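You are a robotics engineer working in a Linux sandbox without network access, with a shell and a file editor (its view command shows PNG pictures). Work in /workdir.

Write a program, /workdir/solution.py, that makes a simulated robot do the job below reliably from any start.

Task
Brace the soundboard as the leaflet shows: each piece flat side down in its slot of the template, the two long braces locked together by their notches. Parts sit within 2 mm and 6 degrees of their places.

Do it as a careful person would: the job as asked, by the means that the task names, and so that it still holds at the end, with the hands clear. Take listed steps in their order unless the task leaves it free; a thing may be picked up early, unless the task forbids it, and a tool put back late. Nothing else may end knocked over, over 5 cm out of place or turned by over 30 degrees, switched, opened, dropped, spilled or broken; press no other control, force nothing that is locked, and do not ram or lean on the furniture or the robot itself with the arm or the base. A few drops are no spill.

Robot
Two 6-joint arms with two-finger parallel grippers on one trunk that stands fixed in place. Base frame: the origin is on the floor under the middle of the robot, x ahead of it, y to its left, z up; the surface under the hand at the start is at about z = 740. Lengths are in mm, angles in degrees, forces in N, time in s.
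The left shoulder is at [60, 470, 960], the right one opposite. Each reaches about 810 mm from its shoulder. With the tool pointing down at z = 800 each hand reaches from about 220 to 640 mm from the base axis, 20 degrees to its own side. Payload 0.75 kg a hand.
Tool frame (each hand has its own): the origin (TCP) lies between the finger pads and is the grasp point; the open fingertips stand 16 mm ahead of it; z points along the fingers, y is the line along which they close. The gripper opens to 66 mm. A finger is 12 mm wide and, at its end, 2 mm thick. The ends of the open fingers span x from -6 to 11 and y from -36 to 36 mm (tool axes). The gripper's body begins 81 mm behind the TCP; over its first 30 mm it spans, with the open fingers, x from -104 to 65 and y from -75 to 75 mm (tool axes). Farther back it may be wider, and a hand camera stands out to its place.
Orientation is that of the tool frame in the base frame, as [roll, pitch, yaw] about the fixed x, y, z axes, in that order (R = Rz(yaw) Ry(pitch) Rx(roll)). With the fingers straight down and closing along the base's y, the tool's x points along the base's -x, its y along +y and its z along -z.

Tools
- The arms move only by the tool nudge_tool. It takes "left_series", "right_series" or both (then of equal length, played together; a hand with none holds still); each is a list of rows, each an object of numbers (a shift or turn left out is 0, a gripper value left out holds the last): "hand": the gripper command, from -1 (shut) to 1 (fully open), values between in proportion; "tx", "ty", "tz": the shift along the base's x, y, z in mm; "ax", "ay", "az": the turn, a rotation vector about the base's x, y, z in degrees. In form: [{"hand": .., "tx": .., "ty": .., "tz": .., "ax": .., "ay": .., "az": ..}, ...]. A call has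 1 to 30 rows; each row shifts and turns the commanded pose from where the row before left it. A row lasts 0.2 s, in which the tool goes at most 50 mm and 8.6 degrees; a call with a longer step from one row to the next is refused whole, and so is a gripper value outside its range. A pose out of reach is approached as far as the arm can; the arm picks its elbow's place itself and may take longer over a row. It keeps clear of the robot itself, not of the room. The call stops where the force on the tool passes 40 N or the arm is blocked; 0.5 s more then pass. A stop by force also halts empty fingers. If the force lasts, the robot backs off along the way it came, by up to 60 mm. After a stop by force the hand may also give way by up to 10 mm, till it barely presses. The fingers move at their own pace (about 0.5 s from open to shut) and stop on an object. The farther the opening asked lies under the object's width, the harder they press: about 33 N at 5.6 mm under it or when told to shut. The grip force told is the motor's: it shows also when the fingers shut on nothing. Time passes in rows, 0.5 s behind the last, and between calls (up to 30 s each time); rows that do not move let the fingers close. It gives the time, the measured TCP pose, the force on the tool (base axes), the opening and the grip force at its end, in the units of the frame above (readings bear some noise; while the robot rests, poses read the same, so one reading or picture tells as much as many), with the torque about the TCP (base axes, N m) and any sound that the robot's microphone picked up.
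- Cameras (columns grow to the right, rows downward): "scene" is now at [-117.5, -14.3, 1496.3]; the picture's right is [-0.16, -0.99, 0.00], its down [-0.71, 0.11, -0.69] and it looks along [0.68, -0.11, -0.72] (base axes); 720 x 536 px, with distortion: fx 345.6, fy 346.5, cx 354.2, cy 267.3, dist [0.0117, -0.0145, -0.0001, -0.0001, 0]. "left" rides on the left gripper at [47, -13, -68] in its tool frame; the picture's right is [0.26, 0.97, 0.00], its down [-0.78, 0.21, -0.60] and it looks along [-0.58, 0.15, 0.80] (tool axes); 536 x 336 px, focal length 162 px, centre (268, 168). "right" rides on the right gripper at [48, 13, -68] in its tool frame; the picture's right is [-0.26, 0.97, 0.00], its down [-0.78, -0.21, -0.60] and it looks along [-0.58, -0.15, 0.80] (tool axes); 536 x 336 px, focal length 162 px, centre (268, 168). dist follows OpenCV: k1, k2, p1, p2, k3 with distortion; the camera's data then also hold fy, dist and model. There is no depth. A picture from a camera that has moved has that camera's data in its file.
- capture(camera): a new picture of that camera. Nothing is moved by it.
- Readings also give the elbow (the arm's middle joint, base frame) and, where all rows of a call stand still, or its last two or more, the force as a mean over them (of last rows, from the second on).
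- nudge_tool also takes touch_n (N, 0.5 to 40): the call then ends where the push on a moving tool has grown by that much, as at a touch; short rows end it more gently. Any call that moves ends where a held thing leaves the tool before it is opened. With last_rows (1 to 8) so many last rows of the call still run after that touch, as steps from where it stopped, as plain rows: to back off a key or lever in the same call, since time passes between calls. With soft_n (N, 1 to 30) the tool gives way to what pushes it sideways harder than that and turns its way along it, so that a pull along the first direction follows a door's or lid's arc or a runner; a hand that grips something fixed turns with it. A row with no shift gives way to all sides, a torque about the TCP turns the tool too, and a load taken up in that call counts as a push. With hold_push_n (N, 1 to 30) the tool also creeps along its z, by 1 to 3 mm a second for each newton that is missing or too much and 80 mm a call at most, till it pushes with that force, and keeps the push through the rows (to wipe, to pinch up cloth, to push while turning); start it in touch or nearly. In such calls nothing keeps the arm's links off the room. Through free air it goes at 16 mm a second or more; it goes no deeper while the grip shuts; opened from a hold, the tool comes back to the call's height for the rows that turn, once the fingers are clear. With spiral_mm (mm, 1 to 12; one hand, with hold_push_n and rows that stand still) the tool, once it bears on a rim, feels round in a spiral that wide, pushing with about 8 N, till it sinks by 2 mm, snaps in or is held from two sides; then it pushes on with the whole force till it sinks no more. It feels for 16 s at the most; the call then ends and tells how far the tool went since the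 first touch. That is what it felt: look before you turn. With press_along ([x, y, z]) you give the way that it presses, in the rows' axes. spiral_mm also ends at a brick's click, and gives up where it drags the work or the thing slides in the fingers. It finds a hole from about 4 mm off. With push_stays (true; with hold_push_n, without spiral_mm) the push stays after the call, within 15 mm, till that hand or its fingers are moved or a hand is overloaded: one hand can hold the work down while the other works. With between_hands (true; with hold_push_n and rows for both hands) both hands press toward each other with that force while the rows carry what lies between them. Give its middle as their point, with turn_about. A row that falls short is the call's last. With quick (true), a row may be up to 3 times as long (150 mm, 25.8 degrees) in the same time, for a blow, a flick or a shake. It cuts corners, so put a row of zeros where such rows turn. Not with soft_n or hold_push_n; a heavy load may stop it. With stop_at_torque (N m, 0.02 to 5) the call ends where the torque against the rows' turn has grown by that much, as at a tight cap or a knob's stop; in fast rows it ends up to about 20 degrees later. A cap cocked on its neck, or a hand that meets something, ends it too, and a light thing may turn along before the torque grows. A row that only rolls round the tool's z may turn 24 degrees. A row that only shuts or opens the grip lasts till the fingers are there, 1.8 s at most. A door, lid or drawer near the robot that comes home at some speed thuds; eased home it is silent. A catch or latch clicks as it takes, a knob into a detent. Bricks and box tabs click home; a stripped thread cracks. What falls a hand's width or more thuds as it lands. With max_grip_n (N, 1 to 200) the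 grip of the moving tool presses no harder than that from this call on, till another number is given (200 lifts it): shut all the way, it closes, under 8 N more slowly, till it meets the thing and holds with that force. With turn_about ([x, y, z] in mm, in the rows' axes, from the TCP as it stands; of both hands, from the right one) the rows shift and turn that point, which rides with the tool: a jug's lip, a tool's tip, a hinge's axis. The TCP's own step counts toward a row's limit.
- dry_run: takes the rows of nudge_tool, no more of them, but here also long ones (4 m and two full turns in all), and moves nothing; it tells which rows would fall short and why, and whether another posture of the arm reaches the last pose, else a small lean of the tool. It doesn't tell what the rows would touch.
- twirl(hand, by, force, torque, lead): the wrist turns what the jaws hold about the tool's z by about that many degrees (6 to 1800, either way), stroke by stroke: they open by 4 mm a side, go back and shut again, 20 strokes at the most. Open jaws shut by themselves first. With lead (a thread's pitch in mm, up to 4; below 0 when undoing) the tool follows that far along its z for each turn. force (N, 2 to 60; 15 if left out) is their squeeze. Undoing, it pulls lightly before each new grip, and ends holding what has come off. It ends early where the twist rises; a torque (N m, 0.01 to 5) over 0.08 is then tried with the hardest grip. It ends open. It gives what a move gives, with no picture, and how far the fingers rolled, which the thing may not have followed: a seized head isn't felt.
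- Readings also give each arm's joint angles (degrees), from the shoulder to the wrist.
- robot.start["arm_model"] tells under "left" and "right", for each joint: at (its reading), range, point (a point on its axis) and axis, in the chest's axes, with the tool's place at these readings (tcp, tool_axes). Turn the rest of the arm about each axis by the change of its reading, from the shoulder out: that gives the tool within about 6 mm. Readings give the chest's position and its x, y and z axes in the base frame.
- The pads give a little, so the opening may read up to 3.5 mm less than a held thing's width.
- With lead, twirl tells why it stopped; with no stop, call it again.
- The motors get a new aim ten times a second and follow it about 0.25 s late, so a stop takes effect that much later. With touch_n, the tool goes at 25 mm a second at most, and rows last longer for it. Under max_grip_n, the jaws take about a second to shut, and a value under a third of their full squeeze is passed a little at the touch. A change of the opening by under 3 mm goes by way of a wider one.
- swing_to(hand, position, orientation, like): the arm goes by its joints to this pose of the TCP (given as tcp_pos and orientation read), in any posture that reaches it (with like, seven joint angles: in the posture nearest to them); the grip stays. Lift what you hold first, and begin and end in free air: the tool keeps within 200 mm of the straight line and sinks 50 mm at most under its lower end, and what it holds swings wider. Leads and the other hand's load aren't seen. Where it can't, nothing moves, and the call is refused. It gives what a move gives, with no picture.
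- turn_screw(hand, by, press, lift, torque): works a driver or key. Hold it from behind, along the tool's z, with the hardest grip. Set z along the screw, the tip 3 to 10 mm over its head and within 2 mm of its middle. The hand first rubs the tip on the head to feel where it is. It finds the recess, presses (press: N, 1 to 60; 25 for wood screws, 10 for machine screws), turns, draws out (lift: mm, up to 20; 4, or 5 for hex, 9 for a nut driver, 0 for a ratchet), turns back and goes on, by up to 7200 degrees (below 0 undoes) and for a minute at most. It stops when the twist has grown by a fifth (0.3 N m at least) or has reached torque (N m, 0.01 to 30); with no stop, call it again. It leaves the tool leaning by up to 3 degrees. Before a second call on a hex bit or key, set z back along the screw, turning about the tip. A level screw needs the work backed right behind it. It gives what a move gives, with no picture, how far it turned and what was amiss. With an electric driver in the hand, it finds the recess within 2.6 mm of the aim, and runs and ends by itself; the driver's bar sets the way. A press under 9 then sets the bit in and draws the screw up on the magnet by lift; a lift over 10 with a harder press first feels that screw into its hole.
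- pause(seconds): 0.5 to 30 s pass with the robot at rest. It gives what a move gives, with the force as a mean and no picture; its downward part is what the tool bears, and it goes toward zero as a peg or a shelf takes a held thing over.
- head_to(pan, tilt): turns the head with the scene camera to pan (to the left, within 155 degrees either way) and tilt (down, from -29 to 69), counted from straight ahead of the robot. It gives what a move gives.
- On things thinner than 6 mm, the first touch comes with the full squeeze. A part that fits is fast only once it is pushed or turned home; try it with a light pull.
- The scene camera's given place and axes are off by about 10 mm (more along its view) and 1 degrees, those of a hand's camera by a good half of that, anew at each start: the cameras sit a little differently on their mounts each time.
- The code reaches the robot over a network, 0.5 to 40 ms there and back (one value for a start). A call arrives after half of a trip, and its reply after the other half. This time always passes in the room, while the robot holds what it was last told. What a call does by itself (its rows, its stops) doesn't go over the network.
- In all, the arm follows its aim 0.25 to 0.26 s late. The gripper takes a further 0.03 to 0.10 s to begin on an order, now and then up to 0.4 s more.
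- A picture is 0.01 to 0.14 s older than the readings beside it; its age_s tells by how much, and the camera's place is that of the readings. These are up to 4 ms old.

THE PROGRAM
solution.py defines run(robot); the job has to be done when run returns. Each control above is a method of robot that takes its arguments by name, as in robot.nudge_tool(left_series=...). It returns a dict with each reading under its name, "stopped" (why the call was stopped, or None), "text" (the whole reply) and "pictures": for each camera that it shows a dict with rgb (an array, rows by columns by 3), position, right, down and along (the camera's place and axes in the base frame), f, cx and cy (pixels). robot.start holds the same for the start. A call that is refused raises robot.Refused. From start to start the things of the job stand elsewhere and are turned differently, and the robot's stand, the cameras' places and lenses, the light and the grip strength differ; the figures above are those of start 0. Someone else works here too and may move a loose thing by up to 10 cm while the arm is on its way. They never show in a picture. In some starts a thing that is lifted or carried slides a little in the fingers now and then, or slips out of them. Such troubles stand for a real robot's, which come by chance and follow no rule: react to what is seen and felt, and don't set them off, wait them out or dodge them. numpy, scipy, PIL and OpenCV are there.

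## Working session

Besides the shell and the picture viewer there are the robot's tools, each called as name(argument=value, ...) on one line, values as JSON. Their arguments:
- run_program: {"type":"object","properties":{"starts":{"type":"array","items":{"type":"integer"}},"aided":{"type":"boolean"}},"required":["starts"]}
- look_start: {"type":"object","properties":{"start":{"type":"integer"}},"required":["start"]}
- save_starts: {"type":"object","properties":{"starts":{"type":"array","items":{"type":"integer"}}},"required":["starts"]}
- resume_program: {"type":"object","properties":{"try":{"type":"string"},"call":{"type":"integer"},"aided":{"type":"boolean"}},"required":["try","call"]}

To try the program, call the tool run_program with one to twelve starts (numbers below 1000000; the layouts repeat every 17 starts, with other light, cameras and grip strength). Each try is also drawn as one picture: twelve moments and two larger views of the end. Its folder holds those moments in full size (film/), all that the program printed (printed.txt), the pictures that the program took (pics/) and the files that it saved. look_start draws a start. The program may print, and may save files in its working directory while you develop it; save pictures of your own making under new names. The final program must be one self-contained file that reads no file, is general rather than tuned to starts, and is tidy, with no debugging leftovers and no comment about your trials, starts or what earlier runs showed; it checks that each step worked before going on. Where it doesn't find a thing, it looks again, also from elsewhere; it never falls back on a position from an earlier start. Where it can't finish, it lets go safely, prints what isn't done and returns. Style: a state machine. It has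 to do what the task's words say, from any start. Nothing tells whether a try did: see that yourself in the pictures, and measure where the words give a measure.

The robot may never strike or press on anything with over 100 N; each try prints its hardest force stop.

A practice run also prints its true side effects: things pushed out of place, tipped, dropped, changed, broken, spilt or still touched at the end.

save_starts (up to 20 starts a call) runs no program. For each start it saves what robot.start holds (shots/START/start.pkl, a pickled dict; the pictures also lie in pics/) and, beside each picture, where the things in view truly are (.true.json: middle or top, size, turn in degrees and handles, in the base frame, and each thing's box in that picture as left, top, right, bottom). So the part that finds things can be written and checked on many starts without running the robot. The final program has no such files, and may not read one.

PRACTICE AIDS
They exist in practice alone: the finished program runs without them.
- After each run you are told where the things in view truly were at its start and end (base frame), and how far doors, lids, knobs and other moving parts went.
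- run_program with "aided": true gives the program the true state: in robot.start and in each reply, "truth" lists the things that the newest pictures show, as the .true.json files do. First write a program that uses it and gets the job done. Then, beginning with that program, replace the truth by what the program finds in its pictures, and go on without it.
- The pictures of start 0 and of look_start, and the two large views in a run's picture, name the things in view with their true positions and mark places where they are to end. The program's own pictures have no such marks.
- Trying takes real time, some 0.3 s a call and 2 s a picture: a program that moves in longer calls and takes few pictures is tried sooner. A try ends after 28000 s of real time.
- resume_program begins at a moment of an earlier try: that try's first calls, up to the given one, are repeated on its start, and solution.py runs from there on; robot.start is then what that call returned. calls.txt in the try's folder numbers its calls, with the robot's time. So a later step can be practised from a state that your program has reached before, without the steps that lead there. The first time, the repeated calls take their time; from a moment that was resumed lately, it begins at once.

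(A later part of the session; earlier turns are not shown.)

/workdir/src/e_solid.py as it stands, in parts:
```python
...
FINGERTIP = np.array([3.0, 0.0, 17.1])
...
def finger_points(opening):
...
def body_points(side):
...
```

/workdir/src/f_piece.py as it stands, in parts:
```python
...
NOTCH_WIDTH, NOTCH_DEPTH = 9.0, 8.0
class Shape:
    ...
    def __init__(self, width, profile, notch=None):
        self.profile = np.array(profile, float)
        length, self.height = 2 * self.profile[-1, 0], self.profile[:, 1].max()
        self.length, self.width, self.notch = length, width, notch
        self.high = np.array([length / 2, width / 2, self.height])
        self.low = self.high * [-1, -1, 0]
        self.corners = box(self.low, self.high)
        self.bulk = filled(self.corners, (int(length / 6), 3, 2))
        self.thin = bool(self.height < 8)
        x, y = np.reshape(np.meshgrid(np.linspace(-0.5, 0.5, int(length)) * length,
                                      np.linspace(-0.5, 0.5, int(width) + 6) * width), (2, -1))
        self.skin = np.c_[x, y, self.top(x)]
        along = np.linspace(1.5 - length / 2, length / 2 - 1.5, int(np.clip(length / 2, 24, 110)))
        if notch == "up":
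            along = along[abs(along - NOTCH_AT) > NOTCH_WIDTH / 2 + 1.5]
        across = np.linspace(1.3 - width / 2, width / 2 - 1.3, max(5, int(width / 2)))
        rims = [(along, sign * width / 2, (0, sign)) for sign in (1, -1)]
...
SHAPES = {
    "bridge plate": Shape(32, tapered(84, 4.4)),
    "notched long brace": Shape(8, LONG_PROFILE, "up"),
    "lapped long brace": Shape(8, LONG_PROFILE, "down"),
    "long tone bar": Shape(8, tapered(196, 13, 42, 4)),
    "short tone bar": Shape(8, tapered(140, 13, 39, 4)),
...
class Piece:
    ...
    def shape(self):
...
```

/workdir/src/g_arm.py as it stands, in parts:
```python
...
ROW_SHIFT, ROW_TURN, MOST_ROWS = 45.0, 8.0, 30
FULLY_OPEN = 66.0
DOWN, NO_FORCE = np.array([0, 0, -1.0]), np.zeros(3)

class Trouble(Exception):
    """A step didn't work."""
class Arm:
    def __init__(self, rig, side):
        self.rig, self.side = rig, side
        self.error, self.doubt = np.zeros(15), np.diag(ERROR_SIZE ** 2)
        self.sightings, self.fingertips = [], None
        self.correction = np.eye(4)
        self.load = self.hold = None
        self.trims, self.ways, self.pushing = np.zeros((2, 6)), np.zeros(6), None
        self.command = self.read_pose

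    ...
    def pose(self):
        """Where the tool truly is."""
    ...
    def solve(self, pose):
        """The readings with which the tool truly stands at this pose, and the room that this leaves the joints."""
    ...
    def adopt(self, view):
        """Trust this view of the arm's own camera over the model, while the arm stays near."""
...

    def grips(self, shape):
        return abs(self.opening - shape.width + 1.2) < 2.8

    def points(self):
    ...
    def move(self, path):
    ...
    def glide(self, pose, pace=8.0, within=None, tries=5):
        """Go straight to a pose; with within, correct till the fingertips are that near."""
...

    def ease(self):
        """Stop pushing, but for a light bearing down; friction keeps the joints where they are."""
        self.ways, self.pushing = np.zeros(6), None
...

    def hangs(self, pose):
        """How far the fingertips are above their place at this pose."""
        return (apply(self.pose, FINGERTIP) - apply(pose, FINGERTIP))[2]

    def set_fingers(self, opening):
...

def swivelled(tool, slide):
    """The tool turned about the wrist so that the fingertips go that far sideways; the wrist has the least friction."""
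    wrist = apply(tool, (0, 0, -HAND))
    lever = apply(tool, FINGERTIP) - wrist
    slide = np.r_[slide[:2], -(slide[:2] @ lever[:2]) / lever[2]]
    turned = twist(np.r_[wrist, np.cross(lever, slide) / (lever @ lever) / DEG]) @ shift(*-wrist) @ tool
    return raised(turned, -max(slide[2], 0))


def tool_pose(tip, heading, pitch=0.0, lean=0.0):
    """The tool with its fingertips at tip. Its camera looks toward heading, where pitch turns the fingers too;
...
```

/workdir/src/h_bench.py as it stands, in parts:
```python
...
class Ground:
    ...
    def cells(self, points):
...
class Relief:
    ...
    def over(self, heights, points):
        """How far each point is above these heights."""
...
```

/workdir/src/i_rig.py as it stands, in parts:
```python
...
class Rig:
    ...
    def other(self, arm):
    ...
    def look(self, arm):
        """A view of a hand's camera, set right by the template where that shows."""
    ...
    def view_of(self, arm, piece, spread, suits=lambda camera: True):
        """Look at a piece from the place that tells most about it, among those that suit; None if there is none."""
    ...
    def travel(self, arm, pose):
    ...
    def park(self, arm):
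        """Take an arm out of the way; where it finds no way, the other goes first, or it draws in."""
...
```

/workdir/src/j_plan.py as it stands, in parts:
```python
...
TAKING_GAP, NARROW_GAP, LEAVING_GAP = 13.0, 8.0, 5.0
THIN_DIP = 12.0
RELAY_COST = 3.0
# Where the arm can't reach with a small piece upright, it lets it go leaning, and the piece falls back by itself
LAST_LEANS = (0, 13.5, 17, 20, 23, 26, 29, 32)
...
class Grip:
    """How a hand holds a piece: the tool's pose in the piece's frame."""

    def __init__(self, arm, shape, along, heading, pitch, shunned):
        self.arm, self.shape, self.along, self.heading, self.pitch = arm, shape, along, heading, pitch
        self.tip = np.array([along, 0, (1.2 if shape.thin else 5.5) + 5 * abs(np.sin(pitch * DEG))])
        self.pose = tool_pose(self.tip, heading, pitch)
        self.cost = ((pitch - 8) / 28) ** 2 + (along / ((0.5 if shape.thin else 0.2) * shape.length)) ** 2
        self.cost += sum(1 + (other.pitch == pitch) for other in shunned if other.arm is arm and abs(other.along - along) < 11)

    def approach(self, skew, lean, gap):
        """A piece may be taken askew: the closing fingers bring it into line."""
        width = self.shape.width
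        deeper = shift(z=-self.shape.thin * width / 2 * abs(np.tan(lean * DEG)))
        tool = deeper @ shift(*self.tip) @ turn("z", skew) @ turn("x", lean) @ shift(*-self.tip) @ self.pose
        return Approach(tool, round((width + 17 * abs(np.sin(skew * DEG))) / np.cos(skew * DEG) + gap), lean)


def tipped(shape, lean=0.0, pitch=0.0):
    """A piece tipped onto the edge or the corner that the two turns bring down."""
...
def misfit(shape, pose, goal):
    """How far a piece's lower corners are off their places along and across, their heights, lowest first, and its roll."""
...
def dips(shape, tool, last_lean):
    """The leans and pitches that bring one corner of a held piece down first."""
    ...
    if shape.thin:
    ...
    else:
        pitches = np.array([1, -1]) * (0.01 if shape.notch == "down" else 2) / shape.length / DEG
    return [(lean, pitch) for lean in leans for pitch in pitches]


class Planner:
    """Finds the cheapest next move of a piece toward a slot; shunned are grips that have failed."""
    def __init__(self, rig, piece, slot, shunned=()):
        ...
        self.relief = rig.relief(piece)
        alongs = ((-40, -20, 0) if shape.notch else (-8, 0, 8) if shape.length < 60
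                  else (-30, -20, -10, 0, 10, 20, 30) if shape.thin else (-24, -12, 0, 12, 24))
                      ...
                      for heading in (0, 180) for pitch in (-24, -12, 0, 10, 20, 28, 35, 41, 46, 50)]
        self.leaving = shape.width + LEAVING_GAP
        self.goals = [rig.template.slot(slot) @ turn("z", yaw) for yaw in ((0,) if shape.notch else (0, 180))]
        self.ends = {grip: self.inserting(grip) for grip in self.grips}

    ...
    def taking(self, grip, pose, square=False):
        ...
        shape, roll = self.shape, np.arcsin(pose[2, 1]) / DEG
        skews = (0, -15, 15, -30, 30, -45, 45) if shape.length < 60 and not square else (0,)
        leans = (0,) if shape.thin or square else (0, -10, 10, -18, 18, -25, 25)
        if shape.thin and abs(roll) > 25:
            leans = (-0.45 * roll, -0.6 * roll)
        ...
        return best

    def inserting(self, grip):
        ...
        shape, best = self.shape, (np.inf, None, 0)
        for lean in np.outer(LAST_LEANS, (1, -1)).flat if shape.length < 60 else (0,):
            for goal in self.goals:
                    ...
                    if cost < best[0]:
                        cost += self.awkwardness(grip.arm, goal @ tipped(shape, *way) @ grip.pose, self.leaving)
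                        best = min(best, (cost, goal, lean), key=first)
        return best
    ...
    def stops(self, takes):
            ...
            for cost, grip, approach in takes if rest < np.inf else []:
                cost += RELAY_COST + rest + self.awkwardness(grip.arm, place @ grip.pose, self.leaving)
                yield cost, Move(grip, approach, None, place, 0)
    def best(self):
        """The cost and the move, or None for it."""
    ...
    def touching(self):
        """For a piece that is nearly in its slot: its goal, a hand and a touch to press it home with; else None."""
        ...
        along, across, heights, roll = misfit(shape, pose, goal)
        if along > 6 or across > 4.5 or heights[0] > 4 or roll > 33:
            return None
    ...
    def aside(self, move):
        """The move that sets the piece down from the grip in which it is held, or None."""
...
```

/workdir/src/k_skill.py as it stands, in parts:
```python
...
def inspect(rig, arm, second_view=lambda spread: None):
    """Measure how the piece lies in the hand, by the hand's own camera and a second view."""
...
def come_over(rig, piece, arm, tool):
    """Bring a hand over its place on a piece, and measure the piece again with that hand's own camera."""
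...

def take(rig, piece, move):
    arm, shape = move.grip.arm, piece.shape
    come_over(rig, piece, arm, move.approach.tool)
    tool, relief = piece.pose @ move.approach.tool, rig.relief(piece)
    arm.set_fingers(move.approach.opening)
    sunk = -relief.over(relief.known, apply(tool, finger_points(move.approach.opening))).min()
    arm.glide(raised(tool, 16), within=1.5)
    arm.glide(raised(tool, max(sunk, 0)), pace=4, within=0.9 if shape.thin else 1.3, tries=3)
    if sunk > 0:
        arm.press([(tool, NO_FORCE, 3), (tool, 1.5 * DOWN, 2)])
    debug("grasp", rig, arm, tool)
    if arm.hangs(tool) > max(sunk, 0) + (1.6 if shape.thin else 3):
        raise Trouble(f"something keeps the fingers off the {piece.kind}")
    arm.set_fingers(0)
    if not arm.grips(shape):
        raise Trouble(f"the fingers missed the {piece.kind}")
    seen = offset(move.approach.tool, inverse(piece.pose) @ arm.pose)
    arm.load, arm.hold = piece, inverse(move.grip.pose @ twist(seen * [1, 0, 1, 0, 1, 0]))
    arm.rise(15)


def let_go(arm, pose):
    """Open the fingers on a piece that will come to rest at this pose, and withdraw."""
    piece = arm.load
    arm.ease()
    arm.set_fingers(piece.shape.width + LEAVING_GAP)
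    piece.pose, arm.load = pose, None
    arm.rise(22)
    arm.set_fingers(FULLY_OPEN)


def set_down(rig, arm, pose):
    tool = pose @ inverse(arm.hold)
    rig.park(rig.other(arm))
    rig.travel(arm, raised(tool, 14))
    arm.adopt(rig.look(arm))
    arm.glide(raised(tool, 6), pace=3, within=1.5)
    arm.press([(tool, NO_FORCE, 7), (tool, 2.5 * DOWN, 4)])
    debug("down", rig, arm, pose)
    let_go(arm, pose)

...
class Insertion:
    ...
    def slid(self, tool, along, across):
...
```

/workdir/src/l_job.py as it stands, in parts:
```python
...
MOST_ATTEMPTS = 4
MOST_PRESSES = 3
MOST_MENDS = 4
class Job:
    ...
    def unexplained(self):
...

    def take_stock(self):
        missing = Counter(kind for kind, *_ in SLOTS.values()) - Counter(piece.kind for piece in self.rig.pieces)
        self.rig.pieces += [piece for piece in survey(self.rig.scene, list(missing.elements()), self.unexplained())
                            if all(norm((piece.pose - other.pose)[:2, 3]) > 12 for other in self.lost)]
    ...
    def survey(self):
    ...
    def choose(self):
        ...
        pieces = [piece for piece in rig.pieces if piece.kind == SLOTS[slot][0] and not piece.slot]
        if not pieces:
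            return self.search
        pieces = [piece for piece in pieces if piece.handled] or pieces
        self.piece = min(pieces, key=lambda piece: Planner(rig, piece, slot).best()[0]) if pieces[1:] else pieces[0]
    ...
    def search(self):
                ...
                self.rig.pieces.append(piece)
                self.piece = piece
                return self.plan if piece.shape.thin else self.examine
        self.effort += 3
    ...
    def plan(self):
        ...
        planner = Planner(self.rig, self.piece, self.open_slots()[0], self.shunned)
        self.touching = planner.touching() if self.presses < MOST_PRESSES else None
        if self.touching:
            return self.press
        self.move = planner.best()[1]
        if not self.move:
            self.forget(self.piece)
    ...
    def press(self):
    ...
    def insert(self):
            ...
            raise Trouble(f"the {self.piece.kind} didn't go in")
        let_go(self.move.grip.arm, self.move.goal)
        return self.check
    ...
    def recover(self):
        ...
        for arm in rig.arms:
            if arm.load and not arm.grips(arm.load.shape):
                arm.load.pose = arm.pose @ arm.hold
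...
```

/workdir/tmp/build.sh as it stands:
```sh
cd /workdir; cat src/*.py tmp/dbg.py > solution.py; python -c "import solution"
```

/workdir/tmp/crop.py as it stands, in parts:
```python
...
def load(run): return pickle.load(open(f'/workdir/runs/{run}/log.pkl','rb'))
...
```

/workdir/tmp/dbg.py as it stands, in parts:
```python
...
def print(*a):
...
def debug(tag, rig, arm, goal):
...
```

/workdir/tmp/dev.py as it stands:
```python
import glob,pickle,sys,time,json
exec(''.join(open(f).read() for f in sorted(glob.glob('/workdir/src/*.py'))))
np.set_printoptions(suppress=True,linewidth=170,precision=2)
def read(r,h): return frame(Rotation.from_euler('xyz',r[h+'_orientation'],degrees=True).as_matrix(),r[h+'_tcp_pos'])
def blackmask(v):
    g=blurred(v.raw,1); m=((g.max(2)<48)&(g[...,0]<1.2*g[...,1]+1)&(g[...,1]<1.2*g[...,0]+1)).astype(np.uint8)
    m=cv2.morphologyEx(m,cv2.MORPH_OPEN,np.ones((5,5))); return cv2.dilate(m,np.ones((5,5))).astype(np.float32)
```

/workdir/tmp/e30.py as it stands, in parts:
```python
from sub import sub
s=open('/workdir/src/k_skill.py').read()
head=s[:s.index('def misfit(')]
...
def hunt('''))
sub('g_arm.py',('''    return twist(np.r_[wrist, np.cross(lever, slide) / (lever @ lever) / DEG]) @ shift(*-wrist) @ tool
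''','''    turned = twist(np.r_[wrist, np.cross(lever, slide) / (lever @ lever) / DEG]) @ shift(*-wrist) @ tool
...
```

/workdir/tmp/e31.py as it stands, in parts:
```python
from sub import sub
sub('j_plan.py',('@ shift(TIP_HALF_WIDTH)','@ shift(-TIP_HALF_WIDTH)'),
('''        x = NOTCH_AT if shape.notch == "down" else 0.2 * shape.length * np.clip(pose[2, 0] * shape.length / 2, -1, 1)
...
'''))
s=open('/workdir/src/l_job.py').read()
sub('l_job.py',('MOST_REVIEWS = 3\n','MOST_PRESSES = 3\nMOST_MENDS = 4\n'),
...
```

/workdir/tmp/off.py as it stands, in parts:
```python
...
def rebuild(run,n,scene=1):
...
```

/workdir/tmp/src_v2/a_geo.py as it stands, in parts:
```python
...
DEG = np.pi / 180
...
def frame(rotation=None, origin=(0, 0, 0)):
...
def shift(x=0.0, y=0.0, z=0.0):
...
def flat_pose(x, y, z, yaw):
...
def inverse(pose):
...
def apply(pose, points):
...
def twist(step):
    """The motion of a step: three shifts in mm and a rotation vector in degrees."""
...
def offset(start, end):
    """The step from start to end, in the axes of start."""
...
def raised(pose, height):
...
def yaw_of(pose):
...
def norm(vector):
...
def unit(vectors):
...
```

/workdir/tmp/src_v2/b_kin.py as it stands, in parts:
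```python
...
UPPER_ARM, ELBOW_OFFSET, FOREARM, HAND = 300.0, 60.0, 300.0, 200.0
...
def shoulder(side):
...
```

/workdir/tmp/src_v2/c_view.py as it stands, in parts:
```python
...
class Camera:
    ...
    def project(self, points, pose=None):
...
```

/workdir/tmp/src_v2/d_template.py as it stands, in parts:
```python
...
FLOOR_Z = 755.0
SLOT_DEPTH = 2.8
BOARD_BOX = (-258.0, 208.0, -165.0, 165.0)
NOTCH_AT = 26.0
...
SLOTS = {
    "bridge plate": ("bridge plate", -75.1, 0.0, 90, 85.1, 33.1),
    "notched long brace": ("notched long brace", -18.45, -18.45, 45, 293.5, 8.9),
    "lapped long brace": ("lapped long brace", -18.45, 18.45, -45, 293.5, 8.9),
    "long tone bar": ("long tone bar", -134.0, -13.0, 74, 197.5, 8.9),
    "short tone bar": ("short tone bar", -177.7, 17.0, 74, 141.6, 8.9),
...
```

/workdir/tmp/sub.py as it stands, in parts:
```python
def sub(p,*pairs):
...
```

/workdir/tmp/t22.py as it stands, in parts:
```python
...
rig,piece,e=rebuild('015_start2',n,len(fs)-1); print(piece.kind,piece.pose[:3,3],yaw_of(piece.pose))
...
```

```bash
cd /workdir && sed -n '/^class Insertion/,$p' tmp/src_v2/k_skill.py | sed -n '/def hover/,$p' | head -70; for s in 0 1 2 5 6 7 8 10 11 12 14 15; do echo == $s; awk '/^TAKE lapped/{p=1} /^TAKE long tone/{p=0} p' runs/015_start$s/log.txt | grep -E "^(Setback|  (hover|landed|corner|flat|notch|seen))" | sed -E 's/  +/ /g; s/ open.*//' | head -9 | cut -c1-90; done
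```

```text
    def hover(self, inward, height):
        rig, arm = self.rig, self.arm
        rig.park(rig.other(arm))
        rig.travel(arm, self.tipped_at(inward, height + 7))
        inspect(rig, arm, lambda spread: rig.view_of(rig.other(arm), arm.load, spread))
        arm.glide(self.tipped_at(inward, height + 3), pace=3, within=0.9 if inward[0] else 0.7)
        debug("hover", rig, arm, self.goal)

    def lay_thin(self):
        """Lead one end into the slot's end. The piece then turns flat between the fingers as they come down."""
        arm, along, across = self.arm, self.along, self.across
        self.hover((4, 2.5), SLOT_DEPTH)
        arm.press([(self.tipped_at((4, 2.5), 0.5), 1.5 * DOWN, 7),
                   (self.tipped_at((4, -0.5), 0.5), 1.5 * DOWN + 4 * across, 7),
                   (self.tool(0, self.pitch, (4, 0)), 2 * DOWN + 3 * across, 6),
                   (self.tool(0, self.pitch), 2 * DOWN + 3 * along + across, 7)])
        debug("corner", self.rig, arm, self.goal)
        tool = self.tool(0, self.pitch, (THIN_DIP * np.tan(abs(self.pitch) * DEG / 2), 0))
        over_template = apply(tool, finger_points(arm.opening))[:, 2].min() - FLOOR_Z - SLOT_DEPTH
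        tool = raised(tool, -over_template)
        arm.press([(self.tool(0, self.pitch), 2 * DOWN + 3 * along + across, 1),
                   (tool, 4 * DOWN + 2 * along, 9), (tool, 6 * DOWN + 2 * along, 3)])
        debug("flat", self.rig, arm, tool @ arm.hold)

    def into_corner(self):
        self.hover((2, 2), SLOT_DEPTH)
        self.arm.press([(self.tipped_at((2, 2), 1.5), 3.5 * DOWN, 7),
                        (self.tipped_at((0, 2), 1.5), 3.5 * DOWN + 4 * self.along, 6),
                        (self.tipped_at((0, 0), 0.5), 3.5 * DOWN + 2 * self.along + 4 * self.across, 7)])
        debug("corner", self.rig, self.arm, self.goal)

    def over_notch(self):
        """Lead the lapped brace into the other's notch, and feel along for its own."""
        arm, across = self.arm, self.across
        self.hover((0, 1.5), 2 * NOTCH_DEPTH)
        arm.press([(self.tipped_at((0, 1.5), 14.5), 3 * DOWN, 6),
                   (self.tipped_at((0, 0.5), 13), 3 * DOWN + 3 * across, 5),
                   (self.tipped_at((0, 0.5), 6), 3 * DOWN + 2 * across, 6)])
        for way in (1, -1, 2, -2, 3, -3):
            debug("notch", self.rig, arm, self.goal)
            if (inverse(self.goal) @ arm.pose @ arm.hold)[2, 3] < 5.5:
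                break
            arm.press([(self.tipped_at((0, 0.5), 6), 3 * DOWN + across, 1),
                       (self.tipped_at((-way, 0.5), 6), 3 * DOWN + across + 1.5 * np.sign(way) * self.along, 8)])
        self.along = np.zeros(3)
        arm.press([(self.tipped_at((0, 1), 1.5), 3.5 * DOWN, 5), (self.tipped_at((0, 0.5), 1), 3.5 * DOWN + 3 * across, 4)])
        debug("corner", self.rig, arm, self.goal)

    def stand_up(self):
        """Bring the brace upright in the slot's corner; whether it is in far enough to be let go."""
        rig, arm = self.rig, self.arm
        flat = self.tool(self.last_lean, 0)
        arm.press([(self.tipped_at((0, 0), 0.5), 3.5 * DOWN + 2 * self.along + 4 * self.across, 1),
                   (flat, 5 * DOWN + self.along + 1.5 * self.across, 8), (flat, 6 * DOWN, 3)])
        debug("flat", rig, arm, self.goal)
        arm.relax()
        inspect(rig, arm, lambda spread: rig.look(rig.other(arm)))
        debug("seen", rig, arm, self.goal)
        sideways, heights = misfit(self.shape, arm.load.pose, self.goal)
        return heights[:2].mean() < 1.9 and sideways < 1.8 + abs(self.last_lean) / 15 and (self.last_lean or heights[-1] < 2)

    def run(self):
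        if self.shape.thin:
            self.lay_thin()
            return True
        if self.shape.notch == "down":
            self.over_notch()
        else:
            self.into_corner()
        return self.stand_up()
== 0
 hover [-0.22 1.78 19.54 8.05 -0.02 -0.25] F [ 9.2 8.7 -2.1]
 notch [ 3.77 -0.11 6.11 7.87 -0.91 -0.08] F [-3.8 -8.3 10.1]
 notch [-0.51 0.48 4.61 7.97 -0.41 -0.04] F [-8. -8.6 5.1]
 corner [ 0.52 1.26 -0.9 8.09 -0.31 -0.11] F [ 3.9 -1.4 8.8]
 flat [ 0.42 0.19 -1.1 -0.18 -0.44 0.1 ] F [ 0. 0.7 10. ]
 seen [ 0.03 -0.01 1.32 0.38 0.09 0.07] F [-2.8 -2.9 -0.4]
== 1
 hover [ 0.34 1.4 19.55 8.08 0.06 0.08] F [ 7.1 7.6 -3.8]
 notch [ 2.05 -1. 7.25 7.89 -0.33 0.17] F [ 1.1 -2. 8.9]
 notch [-1.16 -0.25 3.32 7.91 -0.06 -0.16] F [-3.7 -5.4 2.4]
 corner [ 0.55 0.31 -0.16 8.01 -0.25 0.04] F [ 0.6 -4.8 6. ]
 flat [ 0.55 -0.16 -0.71 -0.06 -0.21 -0.04] F [-5.1 -2.9 8.7]
 seen [ 1.22 0.4 -0.72 0.17 -0.16 -0.05] F [ 4.3 3.8 -1.7]
== 2
 hover [ 0.42 0.91 19.05 7.88 -0.16 -0.16] F [ 4.2 4.6 -2.4]
 notch [ 2.78 -0.17 6.5 8.08 -0.55 -0.07] F [-1.8 -3.9 9.2]
 notch [-1.02 0.12 3.33 7.9 -0.43 0.25] F [-8.5 -7.4 2.3]
 corner [-0.14 1.07 -0.66 7.97 -0.05 -0.1 ] F [-1.7 -6.3 7.3]
 flat [-0.44 -0.04 -0.94 -0.16 -0.1 0.13] F [-3.3 -1.4 10.5]
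 seen [-0.1 0.05 -0.77 -0.05 -0.21 -0.04] F [-0.4 -0.3 1. ]
== 5
 hover [-0.22 1.98 19.88 7.98 0.04 -0.06] F [-3.3 -2.1 1.4]
 notch [ 3.44 -0.04 6.58 7.98 -0.64 0.05] F [ 0.2 -2.5 9.8]
 notch [-1.39 0.19 5.07 7.97 -0.24 0.01] F [-8.9 -8.5 5.8]
 corner [-1.01 0.56 4.23 8.12 0.17 0. ] F [ 5.3 0.3 11.2]
 flat [-1.34 -0.18 2.87 -0.12 0.24 0.09] F [-0.4 -0.6 15.5]
 seen [-0.47 -0.04 3.73 0.49 -1.67 -0.19] F [5.2 4.3 3.3]
Setback: the lapped long brace didn't go in
 hover [-0.28 1.01 19.42 7.97 -0.04 0.01] F [ 9.6 7.5 -2.7]
 notch [ 1.41 0.5 3.34 8.03 -0.22 0.21] F [-1.5 -3.8 6.3]
== 6
== 7
 hover [-0.12 -0.98 19.7 -8.08 0.15 0.03] F [ 8. 6.3 -3.5]
 notch [ 1.22 -0.39 2.07 -8.1 -0.35 -0.03] F [-4.3 -0.5 5.3]
 corner [ 0.66 -0.4 0.38 -7.98 -0.17 0.27] F [-8.4 -1.9 8.8]
 flat [ 0.69 0.12 -1.11 0.25 -0.21 0.07] F [-1.2 -2. 11.5]
 seen [ 0.79 -0.08 -1.04 0.1 -0.36 -0.05] F [-4.2 -4.6 0. ]
== 8
 hover [-0.02 1.78 20.07 8.09 -0.06 0.02] F [ 9.7 9.9 -3.7]
 notch [-0.01 -0.76 3.68 7.77 0.01 -0.08] F [ 0.1 -3.1 6. ]
 corner [-1.35 -0.46 3.4 7.91 0.32 -0.12] F [-3.7 -7.7 8.8]
 flat [-1.02 -0.62 0.26 -0.13 0.14 0.12] F [-5.6 -4.3 9.7]
 seen [-0.63 -0.89 0.27 -0.43 0.23 0.35] F [-4.2 -3.4 0.3]
== 10
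== 11
 hover [-0.14 2.03 19.82 8.08 0.13 0.03] F [ 5.7 3. -2.8]
 notch [ 1.35 -0.69 6.68 8.07 -0.35 0.21] F [-1.1 -4.2 7.1]
 notch [ 0.45 -0.22 2.83 7.9 -0.66 0.08] F [-4.5 -3.6 1.8]
 corner [ 0.81 0.04 0.28 8.05 -0.15 0.04] F [-0.8 -3.8 7.9]
 flat [ 0.56 -0.41 -0.23 -0.18 -0.36 0.14] F [-6.6 -3.5 8.9]
 seen [ 0.72 -0.39 -0.48 -0.09 0.09 0.31] F [-2.6 -1.2 -0.3]
== 12
== 14
 hover [ 0.35 1.72 19.94 8.18 0.22 -0.02] F [ 9.1 8.3 -2.2]
 notch [ 1.07 -0.34 6.88 7.92 -0.02 -0.1 ] F [ 2.4 -3.3 7.2]
 notch [ 0.28 0.57 0.81 7.78 -0.42 -0.08] F [-7.8 -8.2 3.2]
 corner [ 0.45 1.09 0.08 7.92 -0.02 -0.22] F [ 7.2 0.8 10.1]
 flat [-0.21 -0.16 -0.4 -0.14 0.03 -0.02] F [-1.1 0. 10.7]
 seen [-0.1 -0.54 -0.22 0.34 0.19 0.31] F [-3. -3.1 0.6]
== 15
```

```bash
cd /workdir && cp -r src tmp/src_v3 && cd tmp && cat > e1.py <<'EOF'
from sub import sub
sub('g_arm.py',
('FULLY_OPEN = 66.0\n', 'SLIDING_FORCES = (1.5, 2.5, 3.5, 4.5, 6, 7.5, 9, 11)\nFULLY_OPEN = 66.0\n'),
('        self.load = self.hold = None\n', '        self.load = self.hold = self.span = None\n'),
('''    def grips(self, shape):
        return abs(self.opening - shape.width + 1.2) < 2.8
''', '''    def grips(self):
        return abs(self.opening - self.span + 1.2) < 2.8
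'''),
('''    def ease(self):''', '''    def slid(self, tool, step):
        """The pose with the fingertips a step aside. The wrist, which has the least friction, takes them in or out."""
        wrist = apply(tool, (0, 0, -HAND))
        out, lever = unit((wrist - shoulder(self.side)) * [1, 1, 0]), apply(tool, FINGERTIP) - wrist
        outward = (step @ out) * out
        rise = -(outward @ lever) / lever[2]
        swivel = twist(np.r_[wrist, np.cross(lever, outward - rise * DOWN) / (lever @ lever) / DEG]) @ shift(*-wrist)
        return shift(*step - outward + max(rise, 0) * DOWN) @ swivel @ tool

    def slide(self, tool, step, way, force, done=lambda: False):
        """Push on one way, harder and harder, till the fingertips are a step from their place at a pose or meet a wall
        about there. Gives the force that keeps them there."""
        for more in SLIDING_FORCES:
            self.press([(self.slid(tool, step), force + more * way, 3 if more > 2 else 5)])
            if (step - self.astray(tool)) @ way < 0.2 * more - 0.3 or done():
                break
        debug("slid %.1f" % more, self.rig, self, getattr(self, "goal", tool) if self.load else tool)
        return force + max(more - 3.5, 0) * way

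    def ease(self):'''),
('''    def hangs(self, pose):
        """How far the fingertips are above their place at this pose."""
        return (apply(self.pose, FINGERTIP) - apply(pose, FINGERTIP))[2]
''', '''    def astray(self, tool):
        """How far the fingertips are from their place at this pose."""
        return apply(self.pose, FINGERTIP) - apply(tool, FINGERTIP)
'''),
('''def swivelled(tool, slide):
    """The tool turned about the wrist so that the fingertips go that far sideways; the wrist has the least friction."""
    wrist = apply(tool, (0, 0, -HAND))
    lever = apply(tool, FINGERTIP) - wrist
    slide = np.r_[slide[:2], -(slide[:2] @ lever[:2]) / lever[2]]
    turned = twist(np.r_[wrist, np.cross(lever, slide) / (lever @ lever) / DEG]) @ shift(*-wrist) @ tool
    return raised(turned, -max(slide[2], 0))


''', ''))
sub('d_template.py', ('SLOT_DEPTH = 2.8\n', 'SLOT_DEPTH, SLOT_PLAY = 2.8, 0.5\n'))
sub('j_plan.py',
('THIN_DIP = 12.0\n', 'DIP, THIN_DIP = 3.0, 12.0\n'),
('''    """How a hand holds a piece: the tool's pose in the piece's frame."""''',
 '''    """How a hand holds a piece, by its sides or by its ends: the tool's pose in the piece's frame."""'''),
('''        self.tip = np.array([along, 0, (1.2 if shape.thin else 5.5) + 5 * abs(np.sin(pitch * DEG))])
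        self.pose = tool_pose(self.tip, heading, pitch)
        self.cost = ((pitch - 8) / 28) ** 2 + (along / ((0.5 if shape.thin else 0.2) * shape.length)) ** 2
''', '''        self.by_ends = heading % 180 > 0
        self.span, self.shallow = shape.length if self.by_ends else shape.width, shape.thin or self.by_ends
        self.tip = np.array([along, 3 * np.sin(heading * DEG), (1.2 if self.shallow else 5.5) + 5 * abs(np.sin(pitch * DEG))])
        self.pose = tool_pose(self.tip, heading, pitch)
        handy = 0.5 * shape.length if shape.thin else 0.2 * shape.length - 3.5
        self.cost = ((pitch - 8) / 28) ** 2 + (along / handy) ** 2 + 2 * self.by_ends
'''),
('''        width = self.shape.width
        deeper = shift(z=-self.shape.thin * width / 2 * abs(np.tan(lean * DEG)))''',
'''        deeper = shift(z=-self.shape.thin * self.span / 2 * abs(np.tan(lean * DEG)))'''),
('round((width + 17', 'round((self.span + 17'),
('''    else:
        pitches = np.array([1, -1]) * (0.01 if shape.notch == "down" else 2) / shape.length / DEG
''', '''    else:
        pitches = [0] if shape.notch == "down" else np.array([DIP, -DIP]) / shape.length / DEG
'''),
('''        self.leaving = shape.width + LEAVING_GAP
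''', '''        self.grips += [Grip(arm, shape, 0, heading, pitch, shunned) for arm in rig.arms if shape.small
                       for heading in (90, 270) for pitch in (20, 28, 35, 41)]
'''),
('(-8, 0, 8) if shape.length < 60', '(-8, 0, 8) if shape.small'),
('''        skews = (0, -15, 15, -30, 30, -45, 45) if shape.length < 60 and not square else (0,)
        leans = (0,) if shape.thin or square else (0, -10, 10, -18, 18, -25, 25)
''', '''        square, slotted = square or grip.shallow, FLOOR_Z - 1.5 < pose[2, 3] < FLOOR_Z + SLOT_DEPTH - 0.5 or abs(roll) > 8
        skews = (0, -15, 15, -30, 30, -45, 45) if shape.small and not (square or slotted) else (0,)
        leans = (0,) if square else (0, -10, 10, -18, 18, -25, 25, -31, 31)
'''),
('''for lean in np.outer(LAST_LEANS, (1, -1)).flat if shape.length < 60 else (0,):''',
 '''for lean in () if grip.by_ends else np.outer(LAST_LEANS, (1, -1)).flat if shape.small else (0,):'''),
('@ grip.pose, self.leaving)\n                        best', '@ grip.pose, grip.span + LEAVING_GAP)\n                        best'),
('place @ grip.pose, self.leaving)', 'place @ grip.pose, grip.span + LEAVING_GAP)'),
('heights[0] > 4 or roll > 33', 'heights[0] > 4 or roll > 40'),
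)
sub('f_piece.py', ('self.thin = bool(self.height < 8)', 'self.thin, self.small = bool(self.height < 8), bool(length < 60)'))
s = open('/workdir/src/k_skill.py').read()
head = s[:s.index('def take(')]
tail = '''def take(rig, piece, move):
    grip, arm = move.grip, move.grip.arm
    come_over(rig, piece, arm, move.approach.tool)
    tool, relief = piece.pose @ move.approach.tool, rig.relief(piece)
    arm.set_fingers(move.approach.opening)
    sunk = max(-relief.over(relief.known, apply(tool, finger_points(move.approach.opening))).min(), 0)
    arm.glide(raised(tool, 16), within=1.5)
    arm.glide(raised(tool, sunk), pace=4, within=0.9 if grip.shallow else 1.3, tries=3)
    if sunk:
        arm.press([(tool, NO_FORCE, 3), (tool, 1.5 * DOWN, 2)])
    debug("grasp", rig, arm, tool)
    if arm.astray(tool)[2] > sunk + (1.6 if grip.shallow else 3):
        raise Trouble(f"something keeps the fingers off the {piece.kind}")
    arm.set_fingers(0)
    arm.span = grip.span
    if not arm.grips():
        raise Trouble(f"the fingers missed the {piece.kind}")
    seen = offset(move.approach.tool, inverse(piece.pose) @ arm.pose)
    arm.load, arm.hold = piece, inverse(grip.pose @ twist(seen * [1, 0, 1, 0, 1, 0]))
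    arm.rise(15)


def let_go(arm, pose, lean=0.0):
    """Open the fingers on a piece that will come to rest at this pose, and withdraw; they make way for one that leans."""
    arm.ease()
    arm.set_fingers(arm.span + LEAVING_GAP)
    arm.load.pose, arm.load = pose, None
    if lean:
        arm.glide(raised(arm.slid(arm.pose, 0.19 * lean * pose[:3, 1]), 4), pace=2)
    arm.rise(22)
    arm.set_fingers(FULLY_OPEN)


def set_down(rig, arm, pose):
    tool = pose @ inverse(arm.hold)
    rig.park(rig.other(arm))
    rig.travel(arm, raised(tool, 14))
    arm.adopt(rig.look(arm))
    arm.glide(raised(tool, 6), pace=3, within=1.5)
    arm.press([(tool, NO_FORCE, 7), (tool, 2.5 * DOWN, 4)])
    debug("down", rig, arm, pose)
    let_go(arm, pose)


def press_home(rig, piece, goal, arm, touch):
    """Bear on a piece that is nearly in its slot with the shut fingertips, and draw it the rest of the way."""
    come_over(rig, piece, arm, touch.tool)
    tool = piece.pose @ touch.tool
    step = (apply(goal, touch.spot) - apply(piece.pose, touch.spot)) * [1, 1, 0]
    arm.set_fingers(0)
    arm.glide(raised(tool, 5), pace=4, within=1)
    arm.press([(tool, NO_FORCE, 6), (tool, 2.5 * DOWN, 3)])
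    debug("touch", rig, arm, tool)
    if norm(step) > 0.6:
        arm.slide(tool, arm.astray(tool) * [1, 1, 0] + step + 0.8 * unit(step), unit(step), 2.5 * DOWN)
    arm.press([(arm.pushing[0], 7 * DOWN, 4)])
    debug("drawn", rig, arm, tool)
    arm.ease()
    arm.rise(22)
    arm.set_fingers(FULLY_OPEN)


class Insertion:
    """Dips a corner of a piece into its slot, slides it into the slot's corner, and lays the piece flat."""

    def __init__(self, rig, move, attempt):
        self.rig, self.arm, self.goal, self.last_lean = rig, move.grip.arm, move.goal, move.lean
        self.shape = self.arm.load.shape
        relief = rig.relief()
        rooms = {way: self.room(way, relief) for way in dips(self.shape, inverse(self.arm.hold), move.lean)}
        ways = [way for way in rooms if rooms[way] > 2] or [way for way in rooms if rooms[way] > -3]
        if not ways:
            raise Trouble(f"the {self.arm.load.kind} can't be put in from this grip")
        pointing = 0 if self.shape.thin else (self.goal @ inverse(self.arm.hold))[:3, 2] @ self.goal[:3, 0]
        ways.sort(key=lambda way: -min(rooms[way], 25) - 40 * pointing * np.sign(way[1]))
        self.lean, self.pitch = ways[attempt % len(ways)]
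        self.along, self.across = np.copysign(1, self.pitch) * self.goal[:3, 0], -np.sign(self.lean) * self.goal[:3, 1]
        self.arm.goal = self.goal  # debug

    def room(self, way, relief):
        """The room that this way of dipping leaves the joints; less where the fingers come close to other pieces."""
        low, high = self.tool(*way, (1, 1), 1), self.tool(*way, (2, 2), 13)
        close = relief.over(relief.known, apply(low, finger_points(self.arm.opening + 3))).min() < -0.5
        return min(self.arm.solve(low)[1], self.arm.solve(high)[1], 1 if close else np.inf)

    def tool(self, lean, pitch, inward=(0, 0), height=0.0):
        """The tool's pose with the piece tipped, and that far from touching the slot's end and its side."""
        end, side = inward + SLOT_DEPTH * np.tan(np.abs([pitch, lean]) * DEG) - SLOT_PLAY
        at = shift(-np.sign(pitch) * end, np.sign(lean) * side, height)
        return self.goal @ at @ tipped(self.shape, lean, pitch) @ inverse(self.arm.hold)

    def land(self, inward, rim, floor, weight):
        """Measure the piece above the rim, lower it, and slide it to the side. Gives the pose and force that hold it there."""
        rig, arm = self.rig, self.arm
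        rig.park(rig.other(arm))
        rig.travel(arm, self.tool(self.lean, self.pitch, inward, rim + 7))
        inspect(rig, arm, lambda spread: rig.view_of(rig.other(arm), arm.load, spread))
        arm.glide(self.tool(self.lean, self.pitch, inward, rim + 3), pace=3, within=0.8)
        debug("hover", rig, arm, self.goal)
        down, step = self.tool(self.lean, self.pitch, inward, floor), inward[1] * self.across
        arm.press([(down, NO_FORCE, int(rim - floor) + 5), (down, weight * DOWN, 3)])
        debug("landed", rig, arm, self.goal)
        return arm.slid(down, step), arm.slide(down, step + 0.2 * self.across, self.across, weight * DOWN)

    def lay_thin(self):
        """Lead one end into the slot's end. The piece then turns flat between the fingers as they come down."""
        arm, force = self.arm, self.land((4, 2.5), SLOT_DEPTH, 0.3, 2)[1]
        level = self.tool(0, self.pitch, (4, 0))
        arm.press([(level, force + 1.5 * self.across, 6)])
        force = arm.slide(level, 4.2 * self.along, self.along, force)
        if not arm.grips():
            raise Trouble(f"the {arm.load.kind} has turned over in the fingers")
        tool = self.tool(0, self.pitch, (THIN_DIP * np.tan(abs(self.pitch) * DEG / 2), 0))
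        tool = raised(tool, FLOOR_Z + SLOT_DEPTH - apply(tool, finger_points(arm.opening))[:, 2].min())
        force = force + 2 * DOWN + 2 * self.along
        arm.press([(tool, force, 9), (tool, force + 2 * DOWN, 3)])
        debug("flat", self.rig, arm, tool @ arm.hold)

    def into_corner(self):
        arm, (beside_wall, force) = self.arm, self.land((3, 1.8), SLOT_DEPTH, 0.3, 3)
        force = arm.slide(beside_wall, 3.2 * self.along, self.along, force)
        flat = self.tool(self.last_lean and self.lean, 0)
        arm.press([(flat, force + 2 * DOWN + self.along + 1.5 * self.across, 8), (flat, 6 * DOWN, 3)])
        debug("flat", self.rig, arm, self.goal)

    def over_notch(self):
        """Lead the lapped brace into the other's notch, feel along till its own takes, and work it down."""
        arm, (beside_wall, force) = self.arm, self.land((0, 1.2), 2 * NOTCH_DEPTH, 2, 2)

        def sunk():
            return arm.astray(beside_wall)[2] < 2.7

        for along in (0, 1.2, -1.2, 2.4, -2.4, 0):
            if not sunk():
                way = np.sign(along - arm.astray(beside_wall) @ self.along) * self.along
                arm.slide(beside_wall, along * self.along, way, force, sunk)
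        if not sunk():
            raise Trouble("the notches don't meet")
        flat = self.tool(0, 0)
        arm.press([(flat, 5 * DOWN + 1.5 * self.across, 8)]
                  + [(flat, 6 * DOWN + along * self.along, 3) for along in (2.5, -2.5, 1.5, 0)])
        debug("flat", self.rig, arm, self.goal)

    def is_in(self):
        """Whether the low edge is seen inside the slot, so that the piece may be let go."""
        rig, arm = self.rig, self.arm
        inspect(rig, arm, lambda spread: rig.look(rig.other(arm)))
        debug("seen", rig, arm, self.goal)
        along, across, heights, _ = misfit(self.shape, arm.load.pose, self.goal)
        if self.last_lean:
            return heights[0] < 1.2 and heights[1] < 2.2 and along < 1.5 and across < 1.8 + abs(self.last_lean) / 25
        return heights[-1] < 2 and max(along, across) < 1.8

    def run(self):
        """Whether the piece may be let go."""
        if self.shape.thin:
            self.lay_thin()
        elif self.shape.notch == "down":
            self.over_notch()
        else:
            self.into_corner()
            return self.is_in()
        return True


'''
open('/workdir/src/k_skill.py', 'w').write(head + tail)
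sub('l_job.py',
('MOST_PRESSES = 3', 'MOST_PRESSES = 2'),
('''    def take_stock(self):
        missing = Counter(kind for kind, *_ in SLOTS.values()) - Counter(piece.kind for piece in self.rig.pieces)
        self.rig.pieces += [piece for piece in survey(self.rig.scene, list(missing.elements()), self.unexplained())''',
'''    def missing(self):
        kinds = Counter(kind for kind, *_ in SLOTS.values()) - Counter(piece.kind for piece in self.rig.pieces)
        return list(kinds.elements())

    def take_stock(self):
        self.rig.pieces += [piece for piece in survey(self.rig.scene, self.missing(), self.unexplained())'''),
('''        if not pieces:
            return self.search
''', '''        if not pieces or (SLOTS[slot][0] in self.missing() and any(piece.handled for piece in self.lost)):
            return self.search
'''),
('''                self.piece = piece
                return self.plan if''', '''                self.piece, piece.handled = piece, any(lost.handled for lost in self.lost)
                self.lost = [lost for lost in self.lost if not lost.handled]
                return self.plan if'''),
('''        self.touching = planner.touching() if self.presses < MOST_PRESSES else None
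        if self.touching:
            return self.press
        self.move = planner.best()[1]
''', '''        self.touching, self.move = planner.touching(), planner.best()[1]
        if self.touching and (self.presses < MOST_PRESSES or not self.move):
            return self.press
'''),
('let_go(self.move.grip.arm, self.move.goal)', 'let_go(self.move.grip.arm, self.move.goal, self.move.lean)'),
('arm.grips(arm.load.shape)', 'arm.grips()'),
)
EOF
python e1.py && cd .. && grep -n "hangs\|swivelled\|grips(\|leaving" src/*.py; bash tmp/build.sh; cat tmp/t22.py | head -30; cat tmp/t18.py | head -40
```

```text
src/g_arm.py:133:    def grips(self):
src/k_skill.py:160:    if not arm.grips():
src/k_skill.py:255:        if not arm.grips():
src/l_job.py:166:            if arm.load and not arm.grips():
from off import *
L=load('015_start2'); n=len(L); 
fs=sorted(glob.glob('../runs/015_start2/pics/*_scene.png')); print(len(fs))
rig,piece,e=rebuild('015_start2',n,len(fs)-1); print(piece.kind,piece.pose[:3,3],yaw_of(piece.pose))
pl=Planner(rig,piece,'near upper finger brace'); G=rig.ground
rows=[]
for g in pl.grips:
    if g.arm.side!='right': continue
    for skew in (0,-15,15,-30,30,-45,45):
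        for lean in (0,-10,10,-18,18,-25,25):
            a=g.approach(skew,lean,8); tool=piece.pose@a.tool; room=g.arm.solve(tool)[1]
            if room>0:
                f=apply(tool,finger_points(a.opening)); b=apply(tool,body_points('right'))
                rows.append((room,g.along,g.heading,g.pitch,skew,lean,pl.relief.over(pl.relief.known,f).min(),pl.relief.over(pl.relief.near,b).min()))
rows=np.array(sorted(rows,key=lambda r:-min(r[6],1)-min(r[7],8))); print(len(rows)); print(rows[:15]); print(pl.best())
im=np.uint8(np.clip((pl.relief.likely-740)*5,0,255)); c=G.cells(piece.pose[:3,3]); im=cv2.cvtColor(im,cv2.COLOR_GRAY2BGR); im[G.cells(apply(piece.pose,piece.shape.bulk))]=(0,0,255)
im=im[c[0]-70:c[0]+40,c[1]-80:c[1]+80][::-1,::-1]
sc=cv2.imread(fs[-1]); p=rig.scene.project(piece.pose[:3,3]).astype(int); sc=sc[p[1]-55:p[1]+55,p[0]-80:p[0]+80]
cv2.imwrite('v.png',cv2.resize(np.hstack([im,sc]),None,fx=4,fy=4,interpolation=cv2.INTER_NEAREST))
from dev import *
TP=pickle.load(open('TP.pkl','rb'))
class R: pass
for s in (list(map(int,sys.argv[1:])) or range(17)):
    r=R(); r.start=st=pickle.load(open(f'../shots/{s}/start.pkl','rb')); rig=Rig(r)
    pic=st['pictures']['scene']; v=View('scene',pic,given_pose(pic),None); rig.template=T=Template.search(v)
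    v.hidden=shadow(v,rig.arms[0].parts()+rig.arms[1].parts())
    rig.ground=G=Ground(T,v,v); G.bare|=(G.xs<T.pose[0,3]-168)|(G.ys>T.pose[1,3]+262)
    tr=json.load(open(f'../shots/{s}/pics/000_scene.true.json'))['things']
    rig.pieces=[Piece(t['name'],flat_pose(*t['centre'][:2],t['centre'][2]-t['size'][2]/2,t['yaw'])) for t in tr if t['name'] in SHAPES]
    for p in rig.pieces: p.pose[2,3]=max(p.pose[2,3],740)
    print('start',s,T.pose[:2,3].round(),'front',round(G.xs[G.bench].min()-T.pose[0,3]))
    for name,(kind,*_) in SLOTS.items():
        out=[]; t0=time.time()
        for leg in range(3):
            ps=[p for p in rig.pieces if p.kind==kind and not p.slot]
            if not ps: break
            p=ps[0] if leg==0 else p
            cost,m=Planner(rig,p,name).best()
            if not m:
                pl=Planner(rig,p,name); out.append('NONE at %s yaw %.0f; takes %d ends %d rests %d reach %s'%(p.pose[:3,3].round(),yaw_of(p.pose),sum(pl.taking(g,p.pose)[0]<np.inf for g in pl.grips),sum(e[0]<np.inf for e in pl.ends.values()),len(list(pl.resting_places())),
                   [round(max(g.arm.solve(p.pose@g.pose)[1] for g in pl.grips if g.arm is a),1) for a in rig.arms])+' bench y %s'%[G.ys[G.bench].min(),G.ys[G.bench].max()]); p.slot=name; p.pose=T.slot(name); break
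            g=m.grip; sk=offset(g.pose,m.approach.tool)[3:]
            out.append('%s a%d h%d p%d sk%d%s c%.1f'%(g.arm.side[0],g.along,g.heading,g.pitch,norm(sk),(' lean%d'%m.lean if m.lean else '') if m.slot else ' ->'+str((inverse(T.pose)@m.goal)[:2,3].round()),cost))
            p.pose=m.goal
            if m.slot: p.slot=name; break
        if out and ((len(out)>1 and 'lapped' not in name) or 'NONE' in out[0] or 'lean' in out[0] or 'sk0' not in out[0]): print('   %-24s'%name,' | '.join(out),'%.1fs'%(time.time()-t0))
```

```bash
cd /workdir/tmp && cat > t22b.py <<'EOF'
from off import *
L=load('015_start2'); n=len(L); 
fs=sorted(glob.glob('../runs/015_start2/pics/*_scene.png'))
rig,piece,e=rebuild('015_start2',n,len(fs)-1); print(piece.kind,piece.pose[:3,3],yaw_of(piece.pose))
t=time.time(); pl=Planner(rig,piece,'near upper finger brace'); c,m=pl.best(); print(time.time()-t)
print(c, m and (m.grip.arm.side,m.grip.heading,m.grip.pitch,m.approach.opening,m.slot,m.goal[:3,3]))
for g in pl.grips:
    if g.by_ends and g.arm.side=='right':
        a=g.approach(0,0,13); tool=piece.pose@a.tool
        print(g.heading,g.pitch,round(g.arm.solve(tool)[1],1),pl.relief.over(pl.relief.known,apply(tool,finger_points(a.opening))).min().round(1),pl.relief.over(pl.relief.near,apply(tool,body_points('right'))).min().round(1))
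EOF
python t22b.py; python t18.py 14 15 10 2>&1 | cut -c1-150
```

```text
finger brace [ 760.08 -401.52  741.66] 113.73189742849112
2.407520294189453
14.825732763945064 ('right', 0, 20, 31, 'near upper finger brace', array([ 429.73, -204.02,  755.  ]))
90 20 -inf -137.8 -274.4
90 28 -inf -154.8 -300.5
90 35 -inf -168.2 -321.7
90 41 -inf -181.3 -337.5
270 20 -inf -96.8 -138.7
270 28 -inf -88.7 -96.3
270 35 0.1 -85.0 -55.6
270 41 8.6 -78.0 -26.5
start 14 [563. -72.] front -208
   far lower finger brace   r a0 h0 p20 sk15 lean26 c15.0 2.1s
   far upper finger brace   r a0 h180 p20 sk0 lean13 c4.0 1.7s
start 15 [548. -63.] front -212
   far lower finger brace   r a0 h180 p20 sk15 lean-26 c13.0 2.2s
   far upper finger brace   r a0 h0 p10 sk14 lean-13 c2.4 1.8s
start 10 [ 501. -119.] front -214
   far lower finger brace   r a0 h180 p20 sk0 lean-13 c2.7 2.1s
   near lower finger brace  r a0 h0 p0 sk14 c1.3 1.9s
   far upper finger brace   r a0 h0 p10 sk14 c1.1 1.8s
```

```bash
cd /workdir/tmp && python - <<'EOF'
from off import *
import json
tr=json.load(open('../shots/2/pics/000_scene.true.json'))['things']
for t in tr:
    if t['name'] not in SHAPES or t['name']=='finger brace': print(t['name'],t.get('centre'),t.get('size'),t.get('yaw'))
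L=load('015_start2'); n=len(L); 
fs=sorted(glob.glob('../runs/015_start2/pics/*_scene.png'))
rig,piece,e=rebuild('015_start2',n,len(fs)-1)
t=[t for t in tr if t['name']=='finger brace' and t['centre'][0]>740][0]
piece.pose=flat_pose(*t['centre'][:2],740,t['yaw'])
pl=Planner(rig,piece,'near upper finger brace'); c,m=pl.best(); G=rig.ground
print(c, m and (m.grip.arm.side,m.grip.heading,m.grip.pitch,m.approach.opening,m.slot,m.goal[:3,3]))
for g in pl.grips:
    if g.by_ends and g.arm.side=='right' and g.pitch>30:
        a=g.approach(0,0,13); tool=piece.pose@a.tool
        print(g.heading,g.pitch,round(g.arm.solve(tool)[1],1),pl.relief.over(pl.relief.known,apply(tool,finger_points(a.opening))).min().round(1),pl.relief.over(pl.relief.near,apply(tool,body_points('right'))).min().round(1))
im=np.uint8(np.clip((pl.relief.likely-740)*2,0,255)); c=G.cells(piece.pose[:3,3]); im=cv2.cvtColor(im,cv2.COLOR_GRAY2BGR); im[G.cells(apply(piece.pose,piece.shape.bulk))]=(0,0,255)
im=im[c[0]-70:c[0]+40,c[1]-80:c[1]+80][::-1,::-1]
sc=cv2.imread(fs[0]); p=rig.scene.project(piece.pose[:3,3]).astype(int); sc=sc[p[1]-55:p[1]+55,p[0]-80:p[0]+80]
cv2.imwrite('v.png',cv2.resize(np.hstack([im,sc]),None,fx=4,fy=4,interpolation=cv2.INTER_NEAREST))
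EOF
```

```text
finger brace [509.0, -369.0, 745.0] [44.0, 7.0, 11.0] -10.0
finger brace [519.0, -423.0, 745.0] [44.0, 7.0, 11.0] -106.0
finger brace [771.0, -408.0, 745.0] [44.0, 7.0, 11.0] -67.0
finger brace [629.0, -470.0, 745.0] [44.0, 7.0, 11.0] 146.0
ribbed rest [399.0, -476.0, 747.0] [96.0, 136.0, 14.0] -66.0
21.139594144246693 ('right', 180, 35, 35, 'near upper finger brace', array([ 429.73, -204.02,  755.  ]))
90 35 -12.6 -67.7 -78.2
90 41 1.4 -61.4 11.7
270 35 -inf -190.9 -344.3
270 41 -inf -203.7 -360.0
```

View /workdir/tmp/v.png

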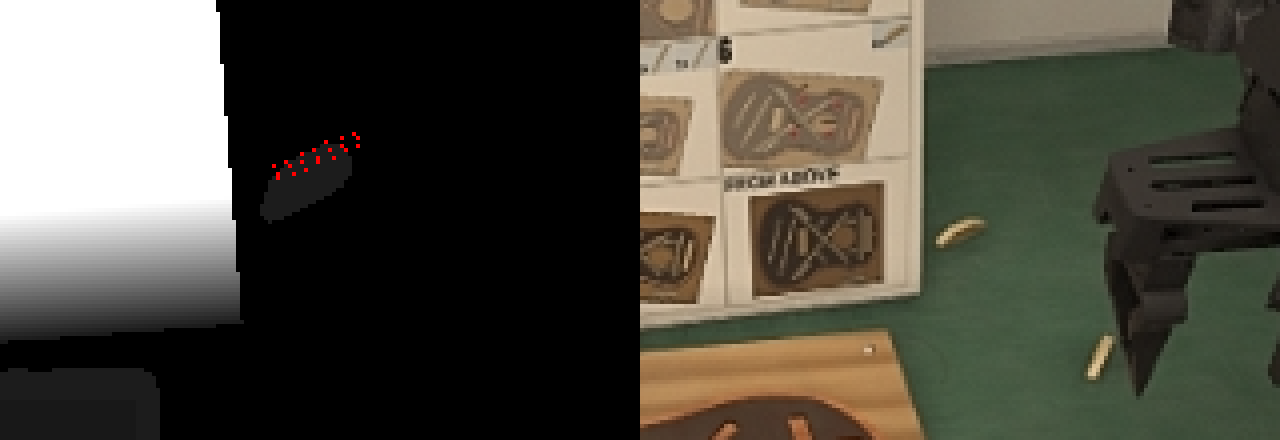

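```bash
cd /workdir && bash tmp/build.sh
```

```text
(no output)
```

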